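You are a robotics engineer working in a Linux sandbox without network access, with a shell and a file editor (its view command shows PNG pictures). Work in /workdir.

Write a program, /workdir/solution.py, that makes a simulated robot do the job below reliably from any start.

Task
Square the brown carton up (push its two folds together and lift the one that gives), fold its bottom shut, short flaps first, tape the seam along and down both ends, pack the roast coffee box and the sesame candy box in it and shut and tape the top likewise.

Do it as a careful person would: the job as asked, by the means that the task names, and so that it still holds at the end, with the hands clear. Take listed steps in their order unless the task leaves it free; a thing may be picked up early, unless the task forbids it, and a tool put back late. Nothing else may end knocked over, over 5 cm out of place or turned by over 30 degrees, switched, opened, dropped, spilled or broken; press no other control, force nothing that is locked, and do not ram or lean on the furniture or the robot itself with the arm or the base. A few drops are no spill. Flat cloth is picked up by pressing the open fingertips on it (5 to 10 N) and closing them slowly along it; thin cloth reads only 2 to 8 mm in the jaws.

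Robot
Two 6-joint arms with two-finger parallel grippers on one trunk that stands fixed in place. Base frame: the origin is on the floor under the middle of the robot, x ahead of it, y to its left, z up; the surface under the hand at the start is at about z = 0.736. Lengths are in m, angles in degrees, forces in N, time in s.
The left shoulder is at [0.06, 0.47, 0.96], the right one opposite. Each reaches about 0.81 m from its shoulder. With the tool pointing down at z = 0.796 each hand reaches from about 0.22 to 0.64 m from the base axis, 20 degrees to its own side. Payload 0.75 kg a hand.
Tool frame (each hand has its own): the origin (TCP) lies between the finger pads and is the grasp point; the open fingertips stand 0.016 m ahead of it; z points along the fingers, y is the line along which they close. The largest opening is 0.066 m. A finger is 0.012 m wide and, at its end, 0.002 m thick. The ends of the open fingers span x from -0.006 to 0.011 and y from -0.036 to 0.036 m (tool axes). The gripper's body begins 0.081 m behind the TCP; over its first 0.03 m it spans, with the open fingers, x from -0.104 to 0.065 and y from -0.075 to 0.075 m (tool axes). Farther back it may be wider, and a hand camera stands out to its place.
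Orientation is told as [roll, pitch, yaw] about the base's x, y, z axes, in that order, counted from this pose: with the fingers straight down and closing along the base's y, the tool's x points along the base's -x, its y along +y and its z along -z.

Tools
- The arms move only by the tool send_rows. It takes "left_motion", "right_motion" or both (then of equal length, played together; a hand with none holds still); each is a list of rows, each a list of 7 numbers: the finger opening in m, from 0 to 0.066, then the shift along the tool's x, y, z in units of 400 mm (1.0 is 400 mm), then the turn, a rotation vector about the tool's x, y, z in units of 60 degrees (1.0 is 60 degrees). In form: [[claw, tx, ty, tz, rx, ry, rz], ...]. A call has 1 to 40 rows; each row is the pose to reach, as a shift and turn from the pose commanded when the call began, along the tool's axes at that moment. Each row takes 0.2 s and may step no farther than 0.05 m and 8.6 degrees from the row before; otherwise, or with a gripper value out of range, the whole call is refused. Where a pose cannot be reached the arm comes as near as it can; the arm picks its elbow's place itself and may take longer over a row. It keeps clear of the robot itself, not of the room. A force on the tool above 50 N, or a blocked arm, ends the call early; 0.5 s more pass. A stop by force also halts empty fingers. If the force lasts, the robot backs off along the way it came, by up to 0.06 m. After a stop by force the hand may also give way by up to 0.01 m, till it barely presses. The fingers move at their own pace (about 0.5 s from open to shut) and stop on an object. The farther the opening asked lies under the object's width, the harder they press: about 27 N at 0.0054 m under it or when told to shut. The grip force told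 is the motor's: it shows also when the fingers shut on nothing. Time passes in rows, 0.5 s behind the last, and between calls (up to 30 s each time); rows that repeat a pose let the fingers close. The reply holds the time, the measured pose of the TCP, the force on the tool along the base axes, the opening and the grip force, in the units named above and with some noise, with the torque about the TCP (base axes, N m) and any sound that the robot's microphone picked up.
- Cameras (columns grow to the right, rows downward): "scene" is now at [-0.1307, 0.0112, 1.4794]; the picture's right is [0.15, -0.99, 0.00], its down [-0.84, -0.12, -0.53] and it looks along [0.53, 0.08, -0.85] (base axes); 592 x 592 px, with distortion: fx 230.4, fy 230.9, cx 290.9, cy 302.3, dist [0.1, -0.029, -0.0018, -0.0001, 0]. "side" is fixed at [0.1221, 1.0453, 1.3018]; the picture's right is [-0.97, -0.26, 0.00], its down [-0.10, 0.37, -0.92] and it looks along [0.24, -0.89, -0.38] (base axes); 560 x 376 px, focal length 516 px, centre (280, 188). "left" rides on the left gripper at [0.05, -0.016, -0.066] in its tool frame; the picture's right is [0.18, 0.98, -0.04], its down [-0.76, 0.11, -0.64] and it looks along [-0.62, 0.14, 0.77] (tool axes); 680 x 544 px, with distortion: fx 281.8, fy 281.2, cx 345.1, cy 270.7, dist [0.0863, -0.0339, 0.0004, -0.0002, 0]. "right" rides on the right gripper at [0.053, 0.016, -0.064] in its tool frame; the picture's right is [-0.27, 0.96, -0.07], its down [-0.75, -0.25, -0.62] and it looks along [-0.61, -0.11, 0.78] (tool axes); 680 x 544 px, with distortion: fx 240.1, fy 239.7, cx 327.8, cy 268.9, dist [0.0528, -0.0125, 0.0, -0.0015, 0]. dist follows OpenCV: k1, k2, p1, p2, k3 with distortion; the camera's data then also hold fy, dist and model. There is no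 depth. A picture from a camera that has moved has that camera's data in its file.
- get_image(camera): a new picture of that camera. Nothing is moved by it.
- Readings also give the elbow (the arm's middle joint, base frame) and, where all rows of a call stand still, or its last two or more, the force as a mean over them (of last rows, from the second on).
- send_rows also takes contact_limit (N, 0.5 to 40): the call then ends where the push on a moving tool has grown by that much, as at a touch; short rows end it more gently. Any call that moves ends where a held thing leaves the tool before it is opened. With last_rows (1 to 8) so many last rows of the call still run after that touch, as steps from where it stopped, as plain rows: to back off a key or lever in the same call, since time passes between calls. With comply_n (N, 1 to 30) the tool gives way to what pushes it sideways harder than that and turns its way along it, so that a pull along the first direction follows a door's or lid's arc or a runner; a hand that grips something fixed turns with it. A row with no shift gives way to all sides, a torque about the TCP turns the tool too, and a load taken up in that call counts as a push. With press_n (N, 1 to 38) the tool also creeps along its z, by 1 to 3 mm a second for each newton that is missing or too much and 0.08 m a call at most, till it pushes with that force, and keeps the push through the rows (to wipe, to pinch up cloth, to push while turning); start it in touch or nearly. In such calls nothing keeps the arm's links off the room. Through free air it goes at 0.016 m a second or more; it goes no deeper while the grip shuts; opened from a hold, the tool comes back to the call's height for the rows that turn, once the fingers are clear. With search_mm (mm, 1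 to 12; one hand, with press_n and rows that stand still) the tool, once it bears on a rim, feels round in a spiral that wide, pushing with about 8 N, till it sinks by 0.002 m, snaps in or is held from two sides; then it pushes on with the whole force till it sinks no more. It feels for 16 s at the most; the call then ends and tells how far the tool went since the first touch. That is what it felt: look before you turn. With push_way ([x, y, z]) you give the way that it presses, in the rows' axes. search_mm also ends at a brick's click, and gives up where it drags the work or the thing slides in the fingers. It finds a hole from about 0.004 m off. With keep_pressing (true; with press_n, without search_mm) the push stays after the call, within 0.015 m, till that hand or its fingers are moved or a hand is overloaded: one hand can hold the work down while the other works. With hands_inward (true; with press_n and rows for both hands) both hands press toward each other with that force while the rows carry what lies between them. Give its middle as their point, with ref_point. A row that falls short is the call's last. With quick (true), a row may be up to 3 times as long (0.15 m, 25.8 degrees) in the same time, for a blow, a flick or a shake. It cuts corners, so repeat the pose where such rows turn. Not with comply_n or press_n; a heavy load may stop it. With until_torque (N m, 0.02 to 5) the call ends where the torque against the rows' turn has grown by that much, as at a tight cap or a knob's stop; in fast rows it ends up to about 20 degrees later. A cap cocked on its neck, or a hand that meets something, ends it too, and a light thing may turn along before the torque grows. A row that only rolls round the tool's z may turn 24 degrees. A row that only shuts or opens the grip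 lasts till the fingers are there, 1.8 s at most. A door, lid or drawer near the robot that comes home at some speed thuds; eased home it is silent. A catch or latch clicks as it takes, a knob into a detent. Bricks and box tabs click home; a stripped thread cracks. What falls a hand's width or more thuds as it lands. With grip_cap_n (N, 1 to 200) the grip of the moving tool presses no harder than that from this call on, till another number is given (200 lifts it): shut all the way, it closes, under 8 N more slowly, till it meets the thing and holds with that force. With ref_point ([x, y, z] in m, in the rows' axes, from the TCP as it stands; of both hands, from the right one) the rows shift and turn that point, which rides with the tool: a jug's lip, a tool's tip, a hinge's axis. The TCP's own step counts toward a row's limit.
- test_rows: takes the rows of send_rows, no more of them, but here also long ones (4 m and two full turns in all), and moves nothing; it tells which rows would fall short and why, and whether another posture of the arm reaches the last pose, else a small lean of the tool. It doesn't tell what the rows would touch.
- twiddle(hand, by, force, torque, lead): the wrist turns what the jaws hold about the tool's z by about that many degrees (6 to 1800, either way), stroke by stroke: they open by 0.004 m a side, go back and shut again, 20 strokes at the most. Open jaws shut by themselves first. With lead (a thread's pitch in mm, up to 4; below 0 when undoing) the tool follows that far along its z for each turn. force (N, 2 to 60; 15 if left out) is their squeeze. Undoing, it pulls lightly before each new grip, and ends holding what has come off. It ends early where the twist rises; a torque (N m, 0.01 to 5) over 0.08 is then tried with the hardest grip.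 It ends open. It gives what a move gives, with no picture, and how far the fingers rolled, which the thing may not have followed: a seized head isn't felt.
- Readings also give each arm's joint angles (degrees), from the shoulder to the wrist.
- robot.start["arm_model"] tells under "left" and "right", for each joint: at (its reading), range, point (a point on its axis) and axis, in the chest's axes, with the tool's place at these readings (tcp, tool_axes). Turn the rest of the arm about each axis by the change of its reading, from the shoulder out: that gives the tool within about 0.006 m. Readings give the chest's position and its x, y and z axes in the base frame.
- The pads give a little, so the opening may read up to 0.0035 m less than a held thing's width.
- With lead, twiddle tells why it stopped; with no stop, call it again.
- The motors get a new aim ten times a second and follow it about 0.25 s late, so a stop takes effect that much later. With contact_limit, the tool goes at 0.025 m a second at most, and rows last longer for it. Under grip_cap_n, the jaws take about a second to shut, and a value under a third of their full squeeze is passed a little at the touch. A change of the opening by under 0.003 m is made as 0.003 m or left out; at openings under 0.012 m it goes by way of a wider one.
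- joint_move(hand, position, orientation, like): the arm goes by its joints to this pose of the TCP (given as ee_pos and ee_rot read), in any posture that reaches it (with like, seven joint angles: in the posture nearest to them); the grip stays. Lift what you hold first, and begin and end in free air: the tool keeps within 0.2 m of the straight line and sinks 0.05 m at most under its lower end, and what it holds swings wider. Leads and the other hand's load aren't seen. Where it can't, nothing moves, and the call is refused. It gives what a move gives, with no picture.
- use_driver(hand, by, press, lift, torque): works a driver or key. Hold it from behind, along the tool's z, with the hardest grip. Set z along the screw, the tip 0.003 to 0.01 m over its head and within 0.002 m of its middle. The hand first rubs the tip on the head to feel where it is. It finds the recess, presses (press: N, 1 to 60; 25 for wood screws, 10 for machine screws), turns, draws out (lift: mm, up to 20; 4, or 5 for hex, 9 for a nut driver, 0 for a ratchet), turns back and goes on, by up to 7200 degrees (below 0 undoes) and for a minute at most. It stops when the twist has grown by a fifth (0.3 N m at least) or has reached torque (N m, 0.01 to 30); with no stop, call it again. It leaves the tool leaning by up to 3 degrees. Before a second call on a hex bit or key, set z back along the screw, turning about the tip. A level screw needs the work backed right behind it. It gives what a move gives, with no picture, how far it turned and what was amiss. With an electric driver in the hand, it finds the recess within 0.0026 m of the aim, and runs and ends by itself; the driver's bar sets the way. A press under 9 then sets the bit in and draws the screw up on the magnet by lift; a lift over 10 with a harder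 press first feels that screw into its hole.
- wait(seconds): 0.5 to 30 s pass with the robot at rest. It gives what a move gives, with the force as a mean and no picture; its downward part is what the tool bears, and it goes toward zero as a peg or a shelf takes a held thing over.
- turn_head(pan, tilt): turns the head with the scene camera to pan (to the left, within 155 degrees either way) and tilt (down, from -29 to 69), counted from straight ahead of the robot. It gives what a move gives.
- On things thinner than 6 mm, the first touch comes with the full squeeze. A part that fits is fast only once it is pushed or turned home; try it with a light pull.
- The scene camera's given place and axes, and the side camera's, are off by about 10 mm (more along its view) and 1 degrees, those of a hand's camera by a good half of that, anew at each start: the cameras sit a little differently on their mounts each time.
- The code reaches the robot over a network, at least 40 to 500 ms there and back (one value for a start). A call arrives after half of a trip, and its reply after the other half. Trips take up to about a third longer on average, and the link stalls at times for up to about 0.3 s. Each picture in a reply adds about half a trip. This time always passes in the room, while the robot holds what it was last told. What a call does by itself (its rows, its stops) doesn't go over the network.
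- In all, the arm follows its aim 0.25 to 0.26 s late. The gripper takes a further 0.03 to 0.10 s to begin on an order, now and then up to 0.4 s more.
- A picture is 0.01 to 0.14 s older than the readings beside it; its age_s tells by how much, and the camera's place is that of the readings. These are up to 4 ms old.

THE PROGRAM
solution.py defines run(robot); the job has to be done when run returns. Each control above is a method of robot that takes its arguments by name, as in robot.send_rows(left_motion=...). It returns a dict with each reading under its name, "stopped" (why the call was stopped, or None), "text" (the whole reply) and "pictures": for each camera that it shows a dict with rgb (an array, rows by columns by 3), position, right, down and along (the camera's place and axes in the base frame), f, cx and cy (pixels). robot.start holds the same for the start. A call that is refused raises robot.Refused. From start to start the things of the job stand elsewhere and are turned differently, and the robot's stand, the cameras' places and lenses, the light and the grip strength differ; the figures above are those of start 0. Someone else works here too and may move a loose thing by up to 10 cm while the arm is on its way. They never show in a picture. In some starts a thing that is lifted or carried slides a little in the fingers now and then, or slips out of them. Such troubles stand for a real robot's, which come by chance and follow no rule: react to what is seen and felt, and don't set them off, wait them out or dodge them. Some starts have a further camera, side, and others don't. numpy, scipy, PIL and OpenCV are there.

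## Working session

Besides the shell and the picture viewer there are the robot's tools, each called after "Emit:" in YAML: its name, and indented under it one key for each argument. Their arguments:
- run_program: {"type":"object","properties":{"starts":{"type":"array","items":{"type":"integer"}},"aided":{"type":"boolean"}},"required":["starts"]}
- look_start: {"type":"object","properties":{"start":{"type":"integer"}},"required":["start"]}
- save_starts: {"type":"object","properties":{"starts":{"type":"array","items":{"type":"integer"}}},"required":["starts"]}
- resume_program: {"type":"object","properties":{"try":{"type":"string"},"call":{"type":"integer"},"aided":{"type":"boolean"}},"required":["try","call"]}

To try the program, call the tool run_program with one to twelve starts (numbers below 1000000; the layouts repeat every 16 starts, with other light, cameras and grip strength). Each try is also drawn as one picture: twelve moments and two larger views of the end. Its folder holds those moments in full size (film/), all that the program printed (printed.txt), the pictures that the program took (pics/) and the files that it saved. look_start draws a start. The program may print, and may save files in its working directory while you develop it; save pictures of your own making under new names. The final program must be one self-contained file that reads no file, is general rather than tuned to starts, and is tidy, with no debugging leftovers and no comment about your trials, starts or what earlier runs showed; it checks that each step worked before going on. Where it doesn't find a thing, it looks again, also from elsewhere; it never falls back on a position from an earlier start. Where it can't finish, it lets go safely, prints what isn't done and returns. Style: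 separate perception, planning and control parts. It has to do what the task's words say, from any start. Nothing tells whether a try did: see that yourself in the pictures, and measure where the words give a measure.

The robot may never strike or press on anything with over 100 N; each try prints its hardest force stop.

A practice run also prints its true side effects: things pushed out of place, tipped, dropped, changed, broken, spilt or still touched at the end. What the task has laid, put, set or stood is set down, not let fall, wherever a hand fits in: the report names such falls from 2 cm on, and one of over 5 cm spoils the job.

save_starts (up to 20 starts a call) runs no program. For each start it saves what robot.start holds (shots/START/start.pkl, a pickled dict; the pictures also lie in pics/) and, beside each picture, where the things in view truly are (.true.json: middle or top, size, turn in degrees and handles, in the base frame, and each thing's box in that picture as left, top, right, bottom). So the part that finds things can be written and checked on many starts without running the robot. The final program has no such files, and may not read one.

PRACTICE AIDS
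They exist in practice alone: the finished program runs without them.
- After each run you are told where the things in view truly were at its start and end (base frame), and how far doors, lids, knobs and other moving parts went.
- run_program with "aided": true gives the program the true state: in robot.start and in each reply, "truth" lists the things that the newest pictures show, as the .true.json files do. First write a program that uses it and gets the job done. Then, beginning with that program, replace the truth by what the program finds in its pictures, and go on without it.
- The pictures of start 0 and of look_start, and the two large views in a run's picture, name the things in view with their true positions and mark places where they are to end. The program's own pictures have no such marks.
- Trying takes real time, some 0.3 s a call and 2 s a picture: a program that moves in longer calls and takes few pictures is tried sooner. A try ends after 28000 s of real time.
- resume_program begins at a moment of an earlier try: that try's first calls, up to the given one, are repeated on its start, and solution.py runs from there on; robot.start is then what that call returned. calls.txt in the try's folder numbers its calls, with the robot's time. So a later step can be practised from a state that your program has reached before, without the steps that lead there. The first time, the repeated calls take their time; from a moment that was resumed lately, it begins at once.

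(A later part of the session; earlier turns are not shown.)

```bash
cd /workdir && wc src/*.py && cat src/h_job.py
```

```text
   227    977   8162 src/a_geometry.py
   147    889   6589 src/b_shapes.py
   387   2247  18781 src/c_vision.py
    51    291   2664 src/d_calibration.py
   197   1127   9447 src/e_planning.py
   240   1653  12205 src/f_poses.py
   279   1402  12198 src/g_control.py
   681   3412  34698 src/h_job.py
  2209  11998 104744 total


# ----------------------------------------------------------------------------
# The job
# ----------------------------------------------------------------------------

SHUT = (90, 90, 90, 90)
GENTLE_SQUEEZE, BOX_SQUEEZE, FULL_SQUEEZE = 11, 20, 200
TRIES = 3

LYING_SPREAD = (0.02, 0.02, 0, 0, 0, 5, 6, 0, 0, 0, 0)
HANGING_SPREAD = (0.02, 0.02, 0.01, 10, 10, 10, 10, 0, 0, 0, 0)
STANDING_SPREAD = (0.025, 0.025, 0, 0, 0, 10, 8, 3, 3, 3, 3)
OPEN_SPREAD = (0.025, 0.025, 0, 0, 0, 8, 1.5, 3, 3, 8, 6)
SHUT_SPREAD = (0.025, 0.025, 0, 0, 0, 8, 1.5, 0, 0, 0, 0)


def require(condition, complaint):
    if not condition:
        raise Failure(complaint)


def close_to(a, b, distance, angle):
    return norm((a - b)[:3, 3]) < distance and norm(rotation_between(a, b)) < angle


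class Workshop:
    """What is known of the bench and the things on it, and how the arms get about among them."""

    def __init__(self, robot):
        self.rig = Rig(robot)
        self.sight = Sight(self.rig)
        self.left, self.right = self.rig.arms
        self.room = self.places = None
        self.flat = self.carton = self.gun = None
        self.boxes = {}

    def things(self, *but):
        """The bulk of the things that lie on the bench, without the named ones."""
        bulks = {name: box.shape() for name, box in self.boxes.items()}
        if self.gun is not None:
            bulks["gun"] = gun_bulk(self.gun)
        if self.carton or self.flat is not None:
            bulks["carton"] = self.carton.shape() if self.carton else flat_bulk(self.flat)
        return [solid for name, bulk in bulks.items() if name not in but for solid in bulk]

    def views_of(self, name, *arms):
        return [view.without(self.things(name)) for view in self.sight.look(*arms)]

    def see_flat(self, *arms):
        base = find_flat_carton(self.views_of("carton", *arms), self.room.bench)
        require(base is not None, "the flat carton is not to be seen")
        self.flat, self.carton = base, None
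        return base

    def see_carton(self, guess, spread, *arms, resting=True):
        carton = find_carton(self.views_of("carton", *arms), guess, spread, self.room.bench if resting else None)
        require(carton, "the carton does not look as it should")
        self.flat, self.carton = None, carton
        return carton

    def see_box(self, name, *arms):
        box = find_box(self.views_of(name, *arms), self.room.bench, name)
        require(box, f"the {name} is not to be seen")
        self.boxes[name] = box
        return box

    def see_gun(self, *arms):
        base = find_gun(self.views_of("gun", *arms), self.room.bench)
        require(base is not None, "the tape gun is not to be seen")
        self.gun = base
        return base

    def survey(self, view, bench):
        """Finds the gun, the boxes and the bench's extent in a view in which the flat carton is known."""
        self.boxes, self.gun = {}, find_gun([view.without(flat_shape(self.flat))], bench)
        require(self.gun is not None, "the tape gun is not to be seen")
        for name in 2 * list(BOX_SIZES):
            box = find_box([view.without(self.things(name))], bench, name)
            if box:
                self.boxes[name] = box
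        require(len(self.boxes) == len(BOX_SIZES), "a box is not to be seen")
        self.room = Room(bench, *survey_bench(view, bench, self.things()))

    def swing(self, arm, goal, grip=None):
        """Takes an arm to these joint angles, round whatever is in the way and never turning its load over."""
        arm.ease()
        other = self.rig.other(arm)
        cuboids, others = self.things(), other.spheres(other.q)
        least = min(0.02, elbow_room(arm.model, arm.aim_q), elbow_room(arm.model, goal)) - 0.005

        def allowed(q):
            return arm.model.tool(q)[2, :3] @ arm.cargo.top > -0.3 and elbow_room(arm.model, q) > least

        route = Router(arm.spheres, lambda spheres: self.room.clearances(spheres, cuboids, others), allowed, arm.aim_q, goal).route()
        require(route, f"the {arm.name} arm finds no way")
        self.rig.swing(arm, route, grip)

    def travel(self, arm, *poses, grip=None):
        """Takes a hand to the first pose, in a posture from which it can go on through the others."""
        path = best_path(arm.model, list(poses), arm.aim_q)
        require(path, f"the {arm.name} hand cannot reach {poses[-1][:3, 3].round(2)}")
        self.swing(arm, path[0], grip)

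    def park(self, *arms):
        for arm in arms:
            self.swing(arm, PARKED)


class Job(Workshop):
    """The steps of the job. Each one looks first, and checks what it has done."""

    def __init__(self, robot):
        super().__init__(robot)
        self.gun_home = self.gun_grip = self.held_box = None
        self.gun_slid = 0.0

    # Getting ready

    def calibrate(self):
        self.rig.call("turn_head", pan=0, tilt=55)
        for arm in self.rig.arms:
            self.rig.swing(arm, [PARKED], OPEN)
        shots = [self.sight.shot()]
        scene = shots[0][2]
        self.flat = before = find_flat_carton([scene], BENCH_HEIGHT, 0.015)
        require(before is not None, "the flat carton is not to be seen")
        self.survey(scene, before[2, 3])
        target, cuboids = flat_middle(before)[:3, 3], self.things()
        for arm in self.rig.arms:
            candidates = viewpoints(arm.model, target, (0.22, 0.38),
                                    lambda q: self.room.clearances(arm.spheres(q), cuboids).min() > 0.06, 90)
            for q in telling_views(arm.model, candidates, target, 8):
                self.swing(arm, q)
                self.rig.wait(0.5)
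                shots.append(self.sight.shot(arm))
            self.park(arm)
        require(close_to(before, self.see_flat(), 0.003, 1), "the carton was moved while it was measured")
        calibration = Calibration({arm.name: arm.told for arm in self.rig.arms}, scene.camera, before)
        require(np.percentile(calibration.solve(shots), 25) > 0.5, "the cameras do not agree")
        self.sight.scene_camera, self.flat = calibration.scene, placed(calibration.base)
        for arm in self.rig.arms:
            arm.model = calibration.arms[arm.name]

    def make_room(self):
        """Chooses the work place, and sets the boxes down beside it ready for packing."""
        self.survey(self.sight.look()[0], self.flat[2, 3])
        self.attempt(self.free_gun)
        self.park(self.right)
        self.places = Places(self.room, self.right.model, self.gun)
        waiting = list(BOX_SIZES)
        while waiting:
            waiting.sort(key=lambda name: -max((grasp[0] for grasp in self.grasps(self.left, name, SHIFTING_GRIPS)), default=-99))
            self.attempt(self.set_aside, waiting.pop(0))

    # Boxes

    def grasps(self, arm, name, grips):
        cuboids = self.things(name)
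        return box_grasps(arm.model, self.boxes[name], lambda spheres: self.room.clearances(spheres, cuboids), grips)

    def take_box(self, arm, name, grips):
        for _ in range(3):
            grasps = self.grasps(arm, name, grips)
            require(grasps, f"the {arm.name} hand cannot take the {name}")
            _, expected, grip = grasps[0]
            self.travel(arm, backed(expected.base @ grip, 0.1), expected.base @ grip, grip=OPEN)
            box = self.see_box(name, arm)
            box = replace(box, base=box.base @ turn_z(180 * (box.base[:3, 0] @ expected.base[:3, 0] < 0)))
            if close_to(box.base, expected.base, 0.015, 12):
                break
        else:
            raise Failure(f"the {name} does not stay in its place")
        grip = raised(grip, box.size[2] - expected.size[2])
        tool = box.base @ grip
        self.rig.steer(arm.to(backed(tool, 0.04)), most=2, speed=0.08)
        self.rig.reach_down(arm, tool)
        self.rig.move(arm.to(grip=0), hold=5, grip_cap_n=GENTLE_SQUEEZE)
        require(abs(arm.gap + 0.002 - box.size[1]) < 0.009, f"the fingers missed the {name}")
        self.rig.move(arm.to(), hold=3, grip_cap_n=BOX_SQUEEZE)
        self.held_box = self.boxes.pop(name), grip
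        arm.cargo = Cargo(filling_spheres(box.shape(), tool), tool[2, :3], 5000 * box.size.prod())
        self.rig.move(arm.to(raised(tool, 0.04)), speed=0.06)

    def release_box(self, arm):
        self.held_box, arm.cargo = None, arm.NOTHING
        self.rig.move(arm.to())
        self.rig.move(arm.to(grip=min(OPEN, arm.gap + 0.014)), hold=2)
        self.rig.move(arm.to(), grip_cap_n=FULL_SQUEEZE)

    def put_box(self, arm, places):
        box, grip = self.held_box
        base = next((base for base in places
                     if best_path(arm.model, [raised(base @ grip, 0.04), base @ grip, backed(base @ grip, 0.08)], PARKED)), None)
        require(base is not None, f"there is no room for the {box.name}")
        self.travel(arm, raised(base @ grip, 0.04), base @ grip)
        self.rig.steer(arm.to(raised(base @ grip, 0.012), raised(base @ grip, -0.001)), most=3)
        self.release_box(arm)
        self.boxes[box.name] = replace(box, base=base)
        self.rig.move(arm.to(backed(arm.aim, 0.08), grip=OPEN))

    def set_aside(self, name):
        box = self.see_box(name)
        if not self.grasps(self.left, name, SHIFTING_GRIPS):
            self.park(self.left)
            self.take_box(self.right, name, SHIFTING_GRIPS)
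            self.put_box(self.right, relay_places(self.room, self.left.model, box, self.things()))
            self.park(self.right)
        self.take_box(self.left, name, SHIFTING_GRIPS)
        self.put_box(self.left, parking_places(self.room, self.left.model, self.places, box, self.things()))

    # Squaring the carton up

    def slide_flat(self, goal):
        """Sets the fingertips on the bench beside the flat carton's edges, and slides it toward a goal."""
        rig, start = self.rig, self.flat
        problem = {arm: arm.model for arm in rig.arms}, self.room, self.things("carton"), start, goal
        plan = sliding_plan(*problem) or pushing_plan(*problem)
        require(plan, "the hands do not get at the flat carton's edges")

        def at(stage, out, heights, force=0):
            return [arm.to(raised(at_edge(edges[stage], *stance, out), height), push=-force * edges[stage][:3, 1])
                    for (arm, (edges, stance)), height in zip(plan.items(), heights * np.ones(2))]

        def too_high():
            return -np.array([arm.lag[2] for arm in plan])

        for arm, (edges, stance) in plan.items():
            tools = [at_edge(edge, *stance, 0.008) for edge in edges]
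            self.travel(arm, raised(tools[0], 0.07), *tools, grip=0)
        if not close_to(self.see_flat(), start, 0.005, 2):
            return
        rig.steer(*at(0, 0.01, 0.025), most=2)
        rig.move(*at(0, 0.01, -0.004), speed=0.03)
        heights = touched = too_high() - 0.004
        if touched.max() < 0.0075:
            rig.move(*at(0, -0.002, heights), speed=0.02)
            for stage in range(4):
                rig.move(*at(stage, 0, heights, force=3 * (len(plan) - 1)), speed=0.05)
                heights = touched + 0.002 - too_high().clip(0, 0.005)
            rig.move(*at(-1, 0.012, touched + 0.004))
        rig.move(*(arm.to(raised(arm.aim, 0.05)) for arm in plan))

    def lay_out(self):
        """Brings the flat carton to where both hands reach its folds."""
        goal = self.places.opening
        for _ in range(6):
            if close_to(flat_middle(self.see_flat()), flat_middle(goal), 0.016, 5):
                return
            self.slide_flat(goal)
        raise Failure("the flat carton does not follow the fingers")

    def open_up(self):
        """Pushes the two folds together and lifts the right one, which gives; the right hand stays on it."""
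        rig, left, right = self.rig, self.left, self.right
        self.lay_out()
        base = self.flat
        self.travel(left, at_left_fold(base, 0.02, 0.06), at_left_fold(base), grip=OPEN)
        self.travel(right, raised(at_right_fold(base, 2, 0.02), 0.055), at_right_fold(base, 2),
                    at_right_fold(base, 95, lean=45), grip=OPEN)
        require(close_to(self.see_flat(left, right), base, 0.015, 4), "the flat carton was moved")
        base, along = self.flat, self.flat[:3, 0]
        rig.move(left.to(grip=0), right.to(grip=0))
        rig.steer(left.to(at_left_fold(base, 0.018, 0.006), at_left_fold(base, 0.008)),
                  right.to(at_right_fold(base, 2, 0.014), at_right_fold(base, 2, 0.007)), most=1.5)
        rig.move(left.to(at_left_fold(base)), right.to(at_right_fold(base, 2)), speed=0.03)
        rig.move(left.to(push=5 * along), right.to(push=-5 * along))
        rig.move(right.to(raised(right.aim, 0.02)), speed=0.03)

        def span():
            return norm(apply(left.pose, TIP * Z) - apply(right.pose, TIP * Z))

        flat_span = span()
        for force in (11, 14, 17):
            rig.move(left.to(push=force * along), right.to(push=-force * along))
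        for force in (12, 20, 25):
            rig.move(left.to(push=force * along), right.to(at_right_fold(base, 30), push=-force * along), speed=0.04)
            if span() < flat_span - 0.007:
                break
        require(0.007 < flat_span - span() < 0.05, "the carton did not give")
        rig.move(left.to(at_left_fold(base, 0, 0.004, 44), push=6 * along),
                 right.to(at_right_fold(base, 40), push=-6 * along), speed=0.04)
        rig.move(left.to(push=along), right.to(*(at_right_fold(base, corner, lean=45) for corner in (50, 60, 70, 80, 88, 95)),
                                               push=-along), speed=0.06)
        rig.move(right.to(push=-10 * Z - 2 * along))
        rig.move(left.to(at_left_fold(base, 0.04, 0.006, 44), at_left_fold(base, 0.08, 0.1, 55), push=0))
        require(self.see_carton(Carton.lying(base, 93), LYING_SPREAD).corner > 75, "the carton fell flat again")

    def stand_up(self):
        """Takes the lying carton by a short bottom flap and stands it on its top flaps."""
        rig, left, right, carton = self.rig, self.left, self.right, self.carton
        hold = pinching(carton, -1, 38, 0.018, 0.107)
        goal = Carton(raised(self.places.squaring, HALF_TUBE) @ turn_z(-10), 55)
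        first, last = carton.end_wall(-1), goal.end_wall(-1)

        def tool(share, lift):
            middle = first[:3, 3] + share * (last - first)[:3, 3]
            middle[2] = self.room.bench + lift + SIDE * cos(90 * share) + HALF_TUBE * sin(90 * share)
            turn = heading(first) + share * wrap(heading(last) - heading(first))
            return shift(*middle) @ turn_z(turn) @ turn_x(90 - 90 * share) @ inverse(first) @ hold
< truncated lines 311-403 >
...o(on_near_flap(rim, -12, 0.055)))
        rig.steer(left.to(*(on_near_flap(rim, angle, 0.055 - angle / 9000) for angle in (10, 30, 50, 70, 86, 99))), again=1)
        left.ease(keep_force=True)
        rig.move(right.to(push=0))
        rig.move(right.to(grip=0.02), hold=1)
        rig.move(right.to(on_far_flap(rim, -10, 0.055), grip=OPEN), speed=0.05)
        rig.steer(right.to(*(on_far_flap(rim, angle, 0.055 - angle / 12000) for angle in (10, 30, 50, 70, 90, 100))), left.to())
        rig.steer(right.to(on_far_flap(rim, 98, 0.075), on_short_flaps(rim)), left.to(), speed=0.04, again=1)
        left.ease()
        rig.move(left.to(grip=0.06))
        rig.move(left.to(raised(left.aim, 0.05), leaning(rim, (-0.13, 0.05, 0.13), -26, 10), push=0), speed=0.08)
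        rig.steer(right.to(), most=16, again=2)
        self.carton = replace(self.carton, upper=(96, 96, *self.carton.upper[2:]))

    def fold_long_flaps(self):
        """Ends with the open left hand astride the seam, holding both of them down."""
        rig, left, right = self.rig, self.left, self.right

        def way(carton):
            return [by_corner(carton.rim, angle) for angle in np.linspace(carton.upper[3], 58, 6)]

        self.take_flaps(OPEN_SPREAD, {left: way})
        rim = self.carton.rim
        rig.move(left.to(*way(self.carton)))
        for angle, lag, gap in ((63, 15, 0.014), (70, 38, 0.024), (80, 65, 0.03), (90, 102, 0.03)):
            rig.steer(left.to(by_corner(rim, angle, lag, gap), grip=gap), most=6)
        left.ease()
        rig.move(left.to(push=-8 * Z))
        right.ease()
        rig.move(right.to(raised(right.aim, 0.04), shift(*-0.04 * rim[:3, 1]) @ backed(raised(right.aim, 0.04), 0.08), grip=0.04), speed=0.08)
        rig.move(left.to(on_left_flap(rim, 0), grip=0), speed=0.04)
        rig.move(left.to(push=-28 * Z))
        self.carton = replace(self.carton, upper=(90, 90, self.carton.upper[2], 90))
        rim = self.see_carton(self.carton, OPEN_SPREAD).rim
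        sweep = [on_right_flap(rim, angle) for angle in (-45, -15, 5, 25, 45, 62, 78)] + [on_right_flap(rim, 90, 0.05)]
        self.travel(right, on_right_flap(rim, -65, 0.095), *sweep, grip=0)
        rig.steer(right.to(*sweep), most=7)
        right.ease()
        rig.move(right.to(push=-15 * Z))
        rig.move(left.to(push=-4 * Z))
        rig.move(left.to(on_left_flap(rim, 0.012)))
        rig.move(left.to(astride_seam(rim, 0.012), grip=OPEN), speed=0.05)
        rig.steer(left.to(astride_seam(rim, 0), push=-8 * Z), most=3)
        rig.move(left.to(push=-28 * Z), right.to(push=0))
        rig.move(right.to(backed(right.aim, 0.12)))
        self.park(right)
        self.see_carton(replace(self.carton, upper=SHUT), SHUT_SPREAD)

    # Taping

    def grip_gun(self, grip):
        """Shuts the right hand on the handle of the lying gun."""
        rig, right = self.rig, self.right
        for _ in range(3):
            expected = self.gun
            self.travel(right, raised(expected @ grip, 0.1), expected @ grip, grip=OPEN)
            if close_to(self.see_gun(right), expected, 0.015, 8):
                tool = self.gun @ grip
                rig.steer(right.to(raised(tool, 0.055), grip=0.05), most=2, speed=0.08)
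                rig.reach_down(right, tool)
                rig.move(right.to(grip=0), hold=4)
                return require(0.016 < right.gap < 0.028, "the fingers missed the tape gun")
        raise Failure("the tape gun does not stay in its place")

    def release_gun(self, base):
        rig, right = self.rig, self.right
        self.gun, self.gun_grip, right.cargo = base, None, right.NOTHING
        right.ease()
        rig.move(right.to(), hold=1)
        rig.move(right.to(grip=0.05), hold=2)
        rig.move(right.to(raised(right.aim, 0.08)))

    def slide_gun(self, distance):
        """Slides the gun so far away from the robot."""
        self.see_gun()
        self.grip_gun(GUN_SLIDING_GRIP)
        goal = shift(distance) @ self.gun
        self.rig.steer(self.right.to(raised(goal, 0.001) @ GUN_SLIDING_GRIP), most=4, again=1)
        self.gun_slid += distance
        self.release_gun(goal)

    def free_gun(self):
        """Slides the gun forward if the deck is in the way of the grip that it is worked with."""
        lack = DECK_EDGE + 0.018 - apply(self.see_gun(), GUN_HOLD - 0.177 * X)[0]
        if lack > 0:
            self.slide_gun(lack + 0.015)

    def take_gun(self):
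        """Brings the gun upright to the carton's far end."""
        self.see_gun()
        self.grip_gun(GUN_GRIP)
        self.gun_home, self.gun, rim = self.gun, None, self.carton.rim
        self.hold_gun(GUN_GRIP)
        self.rig.move(self.right.to(raised(self.right.aim, 0.06)), speed=0.04)
        self.hold_gun(shift(*GUN_HOLD) @ turn_y(-8) @ shift(*-GUN_HOLD) @ GUN_GRIP)
        way = (rolling(rim @ shift(y=-0.13), 0.14, 0.02, 0), rolling(rim, 0.14, -TAIL, 0), rolling(rim, 0, 0, 0), rolling(rim, -0.126, -TAIL, 58))
        self.travel(self.right, *(gun @ self.gun_grip for gun in way))
        self.see_held_gun()

    def hold_gun(self, grip):
        self.gun_grip = grip
        self.right.cargo = Cargo(filling_spheres(gun_bulk(np.eye(4)), grip), grip[2, :3], GUN_WEIGHT,
                                 apply(inverse(grip), GUN_MIDDLE), apply(inverse(grip), ROLLER))

    def see_held_gun(self):
        base = find_held_gun(self.sight.look(self.right)[1], self.right.pose @ inverse(self.gun_grip))
        require(base is not None, "the tape gun does not sit in the hand")
        self.hold_gun(inverse(base) @ self.right.pose)

    def return_gun(self):
        tool = self.gun_home @ self.gun_grip
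        self.travel(self.right, raised(tool, 0.05), tool)
        self.rig.steer(self.right.to(raised(tool, 0.015), tool), most=3, speed=0.04)
        self.release_gun(self.gun_home)

    def tape(self):
        """Lays one strip up the far end, along the seam and down the near end, and cuts it."""
        rig, left, right, rim = self.rig, self.left, self.right, self.carton.rim
        far, wall = rim[:3, 0], END + ROLLER_RADIUS

        def tool(along, height, tilt=0):
            return rolling(rim, along, height, tilt) @ self.gun_grip

        def roll(along, height, tilt, push):
            rig.move(right.to(tool(along, height, tilt), push=push), speed=0.035)

        def roller():
            return apply(inverse(rim) @ right.pose, right.cargo.nose)

        rig.steer(right.to(shift(*-0.08 * rim[:3, 1]) @ tool(0.145, -0.02), tool(0.14, -TAIL)), most=2, speed=0.08)
        roll(wall, -TAIL, 0, 0)
        roll(wall, -TAIL, 0, -6 * far)
        right.ease()
        rig.listen()
        roll(wall, -0.012, 6, -6 * far)
        on_wall = roller()[0]
        for height in np.arange(-0.004, 0.03, 0.003):
            roll(wall - 0.004, height, 6, -6 * far)
            if roller()[0] < on_wall - 0.009:
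                break
        roll(0.108, height, 6, -5 * far)
        require(roller()[0] < on_wall - 0.012, "the roller is caught at the carton's edge")
        roll(0.095, ROLLER_RADIUS, 6, -4 * far - 4 * Z)
        roll(0.06, ROLLER_RADIUS, 5, -2 * far - 8 * Z)
        roll(0.02, ROLLER_RADIUS, 5, -2 * far - 12 * Z)
        require("rip" in rig.listen(), "the tape did not take")
        rig.move(left.to(push=0))
        rig.move(left.to(raised(left.aim, 0.03)))
        rig.move(left.to(shift(*0.07 * rim[:3, 1]) @ left.aim, beside_seam(rim, 0.025), grip=0))
        rig.move(left.to(beside_seam(rim, 0.005)), speed=0.06)
        rig.move(left.to(push=-25 * Z))
        for along, tilt in ((-0.03, 25), (-0.08, 45), (-0.105, 58)):
            roll(along, ROLLER_RADIUS, tilt, -6 * Z)
        on_top = roller()[2]
        for along in np.arange(-0.111, -0.14, -0.003):
            roll(along, 0, 58, -6 * Z)
            if roller()[2] < on_top - 0.015:
                break
        roll(-wall, -0.022, 58, 4 * far)
        roll(-wall, -0.032, 58, 6 * far)
        rig.listen()
        for tilt in (45, 40, 35, 30):
            roll(-wall, -0.035, tilt, 4 * far)
            if "snap" in rig.listen():
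                break
        else:
            raise Failure("the tape was not cut")
        rig.move(right.to(tool(-0.15, 0.01 - TAIL, tilt), shift(*-0.04 * rim[:3, 1]) @ tool(-0.16, 0.04, tilt), push=0), speed=0.05)
        rig.move(left.to(push=0))
        rig.move(left.to(backed(left.aim, 0.1)))

    def seal(self):
        self.fold_short_flaps()
        self.fold_long_flaps()
        self.take_gun()
        self.tape()
        self.return_gun()
        self.check_seal()

    def check_seal(self):
        rim = self.see_carton(self.carton, SHUT_SPREAD).rim
        view = self.views_of("carton")[0]
        seam = apply(rim, [(along, across, CARD / 2) for along in np.linspace(-0.1, 0.1, 21) for across in (-0.006, 0.006)])
        end = apply(rim, [(-END, 0, -depth) for depth in np.linspace(0.008, 0.03, 6)])
        require(min(taped_share(view, seam), taped_share(view, end)) > 0.8, "the seam is not taped all along")

    # Packing

    def push_over_to_left(self):
        """Pushes the carton to where the left hand can lie level at its side."""
        rig, right, goal = self.rig, self.right, self.places.turning
        foot = raised(self.carton.middle, -HALF_TUBE)
        way = unit(foot[:3, 1] + goal[:3, 1]) * max(0.01, (goal - foot)[1, 3])
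        goal = pose(foot[:3, 3] + way, goal[:3, :3])
        self.travel(right, clamping(foot, -1, 0, 0.12, 0.035), clamping(goal, -1, 0, 0.088), grip=OPEN)
        rig.move(right.to(clamping(foot, -1, 0, 0.088, 0.01), clamping(goal, -1, 0, 0.088)), speed=0.04)
        rig.move(right.to(clamping(goal, -1, 0, 0.088, 0.02)))
        self.see_carton(replace(self.carton, middle=raised(goal, HALF_TUBE)), SHUT_SPREAD)

    def turn_over(self):
        rig, left, right, goal = self.rig, self.left, self.right, self.places.turned
        hands = ((left, 1), (right, -1))
        stages = ((0, 0.115), (20, 0.15), (45, 0.162), (90, 0.155), (135, 0.162), (160, 0.15), (180, 0.11))

        def way(side):
            return [clamping(foot, side, *stage) for stage in stages] + [clamping(goal, side, 180, 0.105)]

        foot = raised(self.carton.middle, -HALF_TUBE)
        for arm, side in hands:
            self.travel(arm, clamping(foot, side, 0, 0.12, 0.035), *way(side), grip=0.05 * (side > 0))
        require(close_to(raised(self.see_carton(self.carton, SHUT_SPREAD).middle, -HALF_TUBE), foot, 0.015, 6), "the carton was moved")
        foot = raised(self.carton.middle, -HALF_TUBE)
        rig.steer(*(arm.to(clamping(foot, side, 0, 0.092, 0.012)) for arm, side in hands), most=2)
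        rig.move(*(arm.to(clamping(foot, side, 0, 0.092)) for arm, side in hands), speed=0.04)
        rig.move(*(arm.to(push=-10 * side * foot[:3, 1]) for arm, side in hands))
        rig.move(*(arm.to(*way(side)[:-1]) for arm, side in hands), speed=0.08)
        rig.move(*(arm.to(way(side)[-1], clamping(goal, side, 180, 0.086), push=-10 * side * goal[:3, 1]) for arm, side in hands), speed=0.03)
        rig.move(left.to(push=0), right.to(push=0))
        rig.move(*(arm.to(clamping(goal, side, 180, 0.09, 0.02), clamping(goal, side, 180, 0.15, 0.04)) for arm, side in hands), speed=0.06)
        self.see_carton(Carton(goal, lower=90), OPEN_SPREAD)

    def pack(self, name, along, lean):
        """Sets a box crosswise in the carton; far from the middle it has to lean, for the hand to fit in."""
        rig, left = self.rig, self.left
        self.see_box(name)
        if not self.grasps(left, name, PACKING_GRIPS):
            self.set_aside(name)
        self.take_box(left, name, PACKING_GRIPS)
        box, grip = self.held_box

        def tool(height, along=0.0, lean=0):
            height += 2 * CARD - HALF_SHUT + box.size[1] / 2 * sin(lean)
            return self.carton.middle @ shift(along, 0, height) @ turn_y(lean) @ turn_z(90) @ grip

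        self.travel(left, tool(0.2), tool(0.03), tool(0, along, lean))
        self.see_carton(self.carton, OPEN_SPREAD)
        entry = max(along, 0)
        rig.steer(left.to(*(tool(height, entry) for height in (0.18, 0.13, 0.085, 0.03)), tool(0.012, along, lean), tool(0, along, lean)),
                  most=2, speed=0.07)
        require(abs(left.lag[2]) < 0.008, f"the {name} does not go in")
        self.release_box(left)
        rig.move(left.to(backed(left.aim, 0.035), tool(0.08, entry), tool(0.19, entry)), speed=0.08)

    # Keeping order

    def tidy_up(self):
        if self.gun_slid:
            self.slide_gun(-self.gun_slid)
        self.park(self.left, self.right)

    def clear_hand(self, arm):
        """Sets down what the hand still holds, or else draws it back from what it touches."""
        arm.ease()
        self.rig.move(arm.to(arm.pose, push=0))
        if arm.holds and arm.cargo.weight:
            self.rig.move(arm.to(raised(arm.aim, 0.03)), speed=0.05)
            return self.return_gun() if self.held_box is None else self.put_box(arm, [self.held_box[0].base])
        if arm.cargo.weight:
            self.held_box, self.gun_grip, arm.cargo = None, None, arm.NOTHING
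        if arm.holds:
            self.rig.move(arm.to(grip=min(OPEN, arm.gap + 0.025)), hold=2)
        self.rig.move(arm.to(backed(arm.aim, 0.07)), speed=0.06, grip_cap_n=FULL_SQUEEZE)

    def let_go(self, arms):
        for action, arm in product((self.clear_hand, self.park), arms):
            with suppress(Failure):
                action(arm)

    def attempt(self, step, *arguments, arms=None):
        """Does a step; where it fails, the hands let go and begin it anew, a few times."""
        for left in range(TRIES, 0, -1):
            try:
                return step(*arguments)
            except Failure as failure:
                print("Trouble:", failure)
                self.let_go(arms or self.rig.arms)
                if left == 1:
                    raise

    def steps(self):
        A = self.attempt
        gun = lambda: A(self.take_gun, arms=[self.right])
        return [("cal", lambda: A(self.calibrate)), ("room", self.make_room), ("open", lambda: A(self.open_up)),
                ("stand", self.stand_up), ("square", self.square_up),
                ("splay0", lambda: self.splay(self.places.sealing)), ("short", self.fold_short_flaps), ("long", self.fold_long_flaps), ("gun", gun), ("tape", self.tape),
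                ("back", self.return_gun), ("check", self.check_seal), ("push", self.push_over_to_left), ("turn", self.turn_over), ("splay", lambda: self.splay(self.places.packing)),
                ("coffee", lambda: A(self.pack, "roast coffee box", -0.065, 17)), ("candy", lambda: A(self.pack, "sesame candy box", 0.017, 0)),
                ("splay2", lambda: self.splay(self.places.sealing)), ("short2", self.fold_short_flaps), ("long2", self.fold_long_flaps), ("gun2", gun), ("tape2", self.tape),
                ("back2", self.return_gun), ("check2", self.check_seal), ("park", self.tidy_up)]
```

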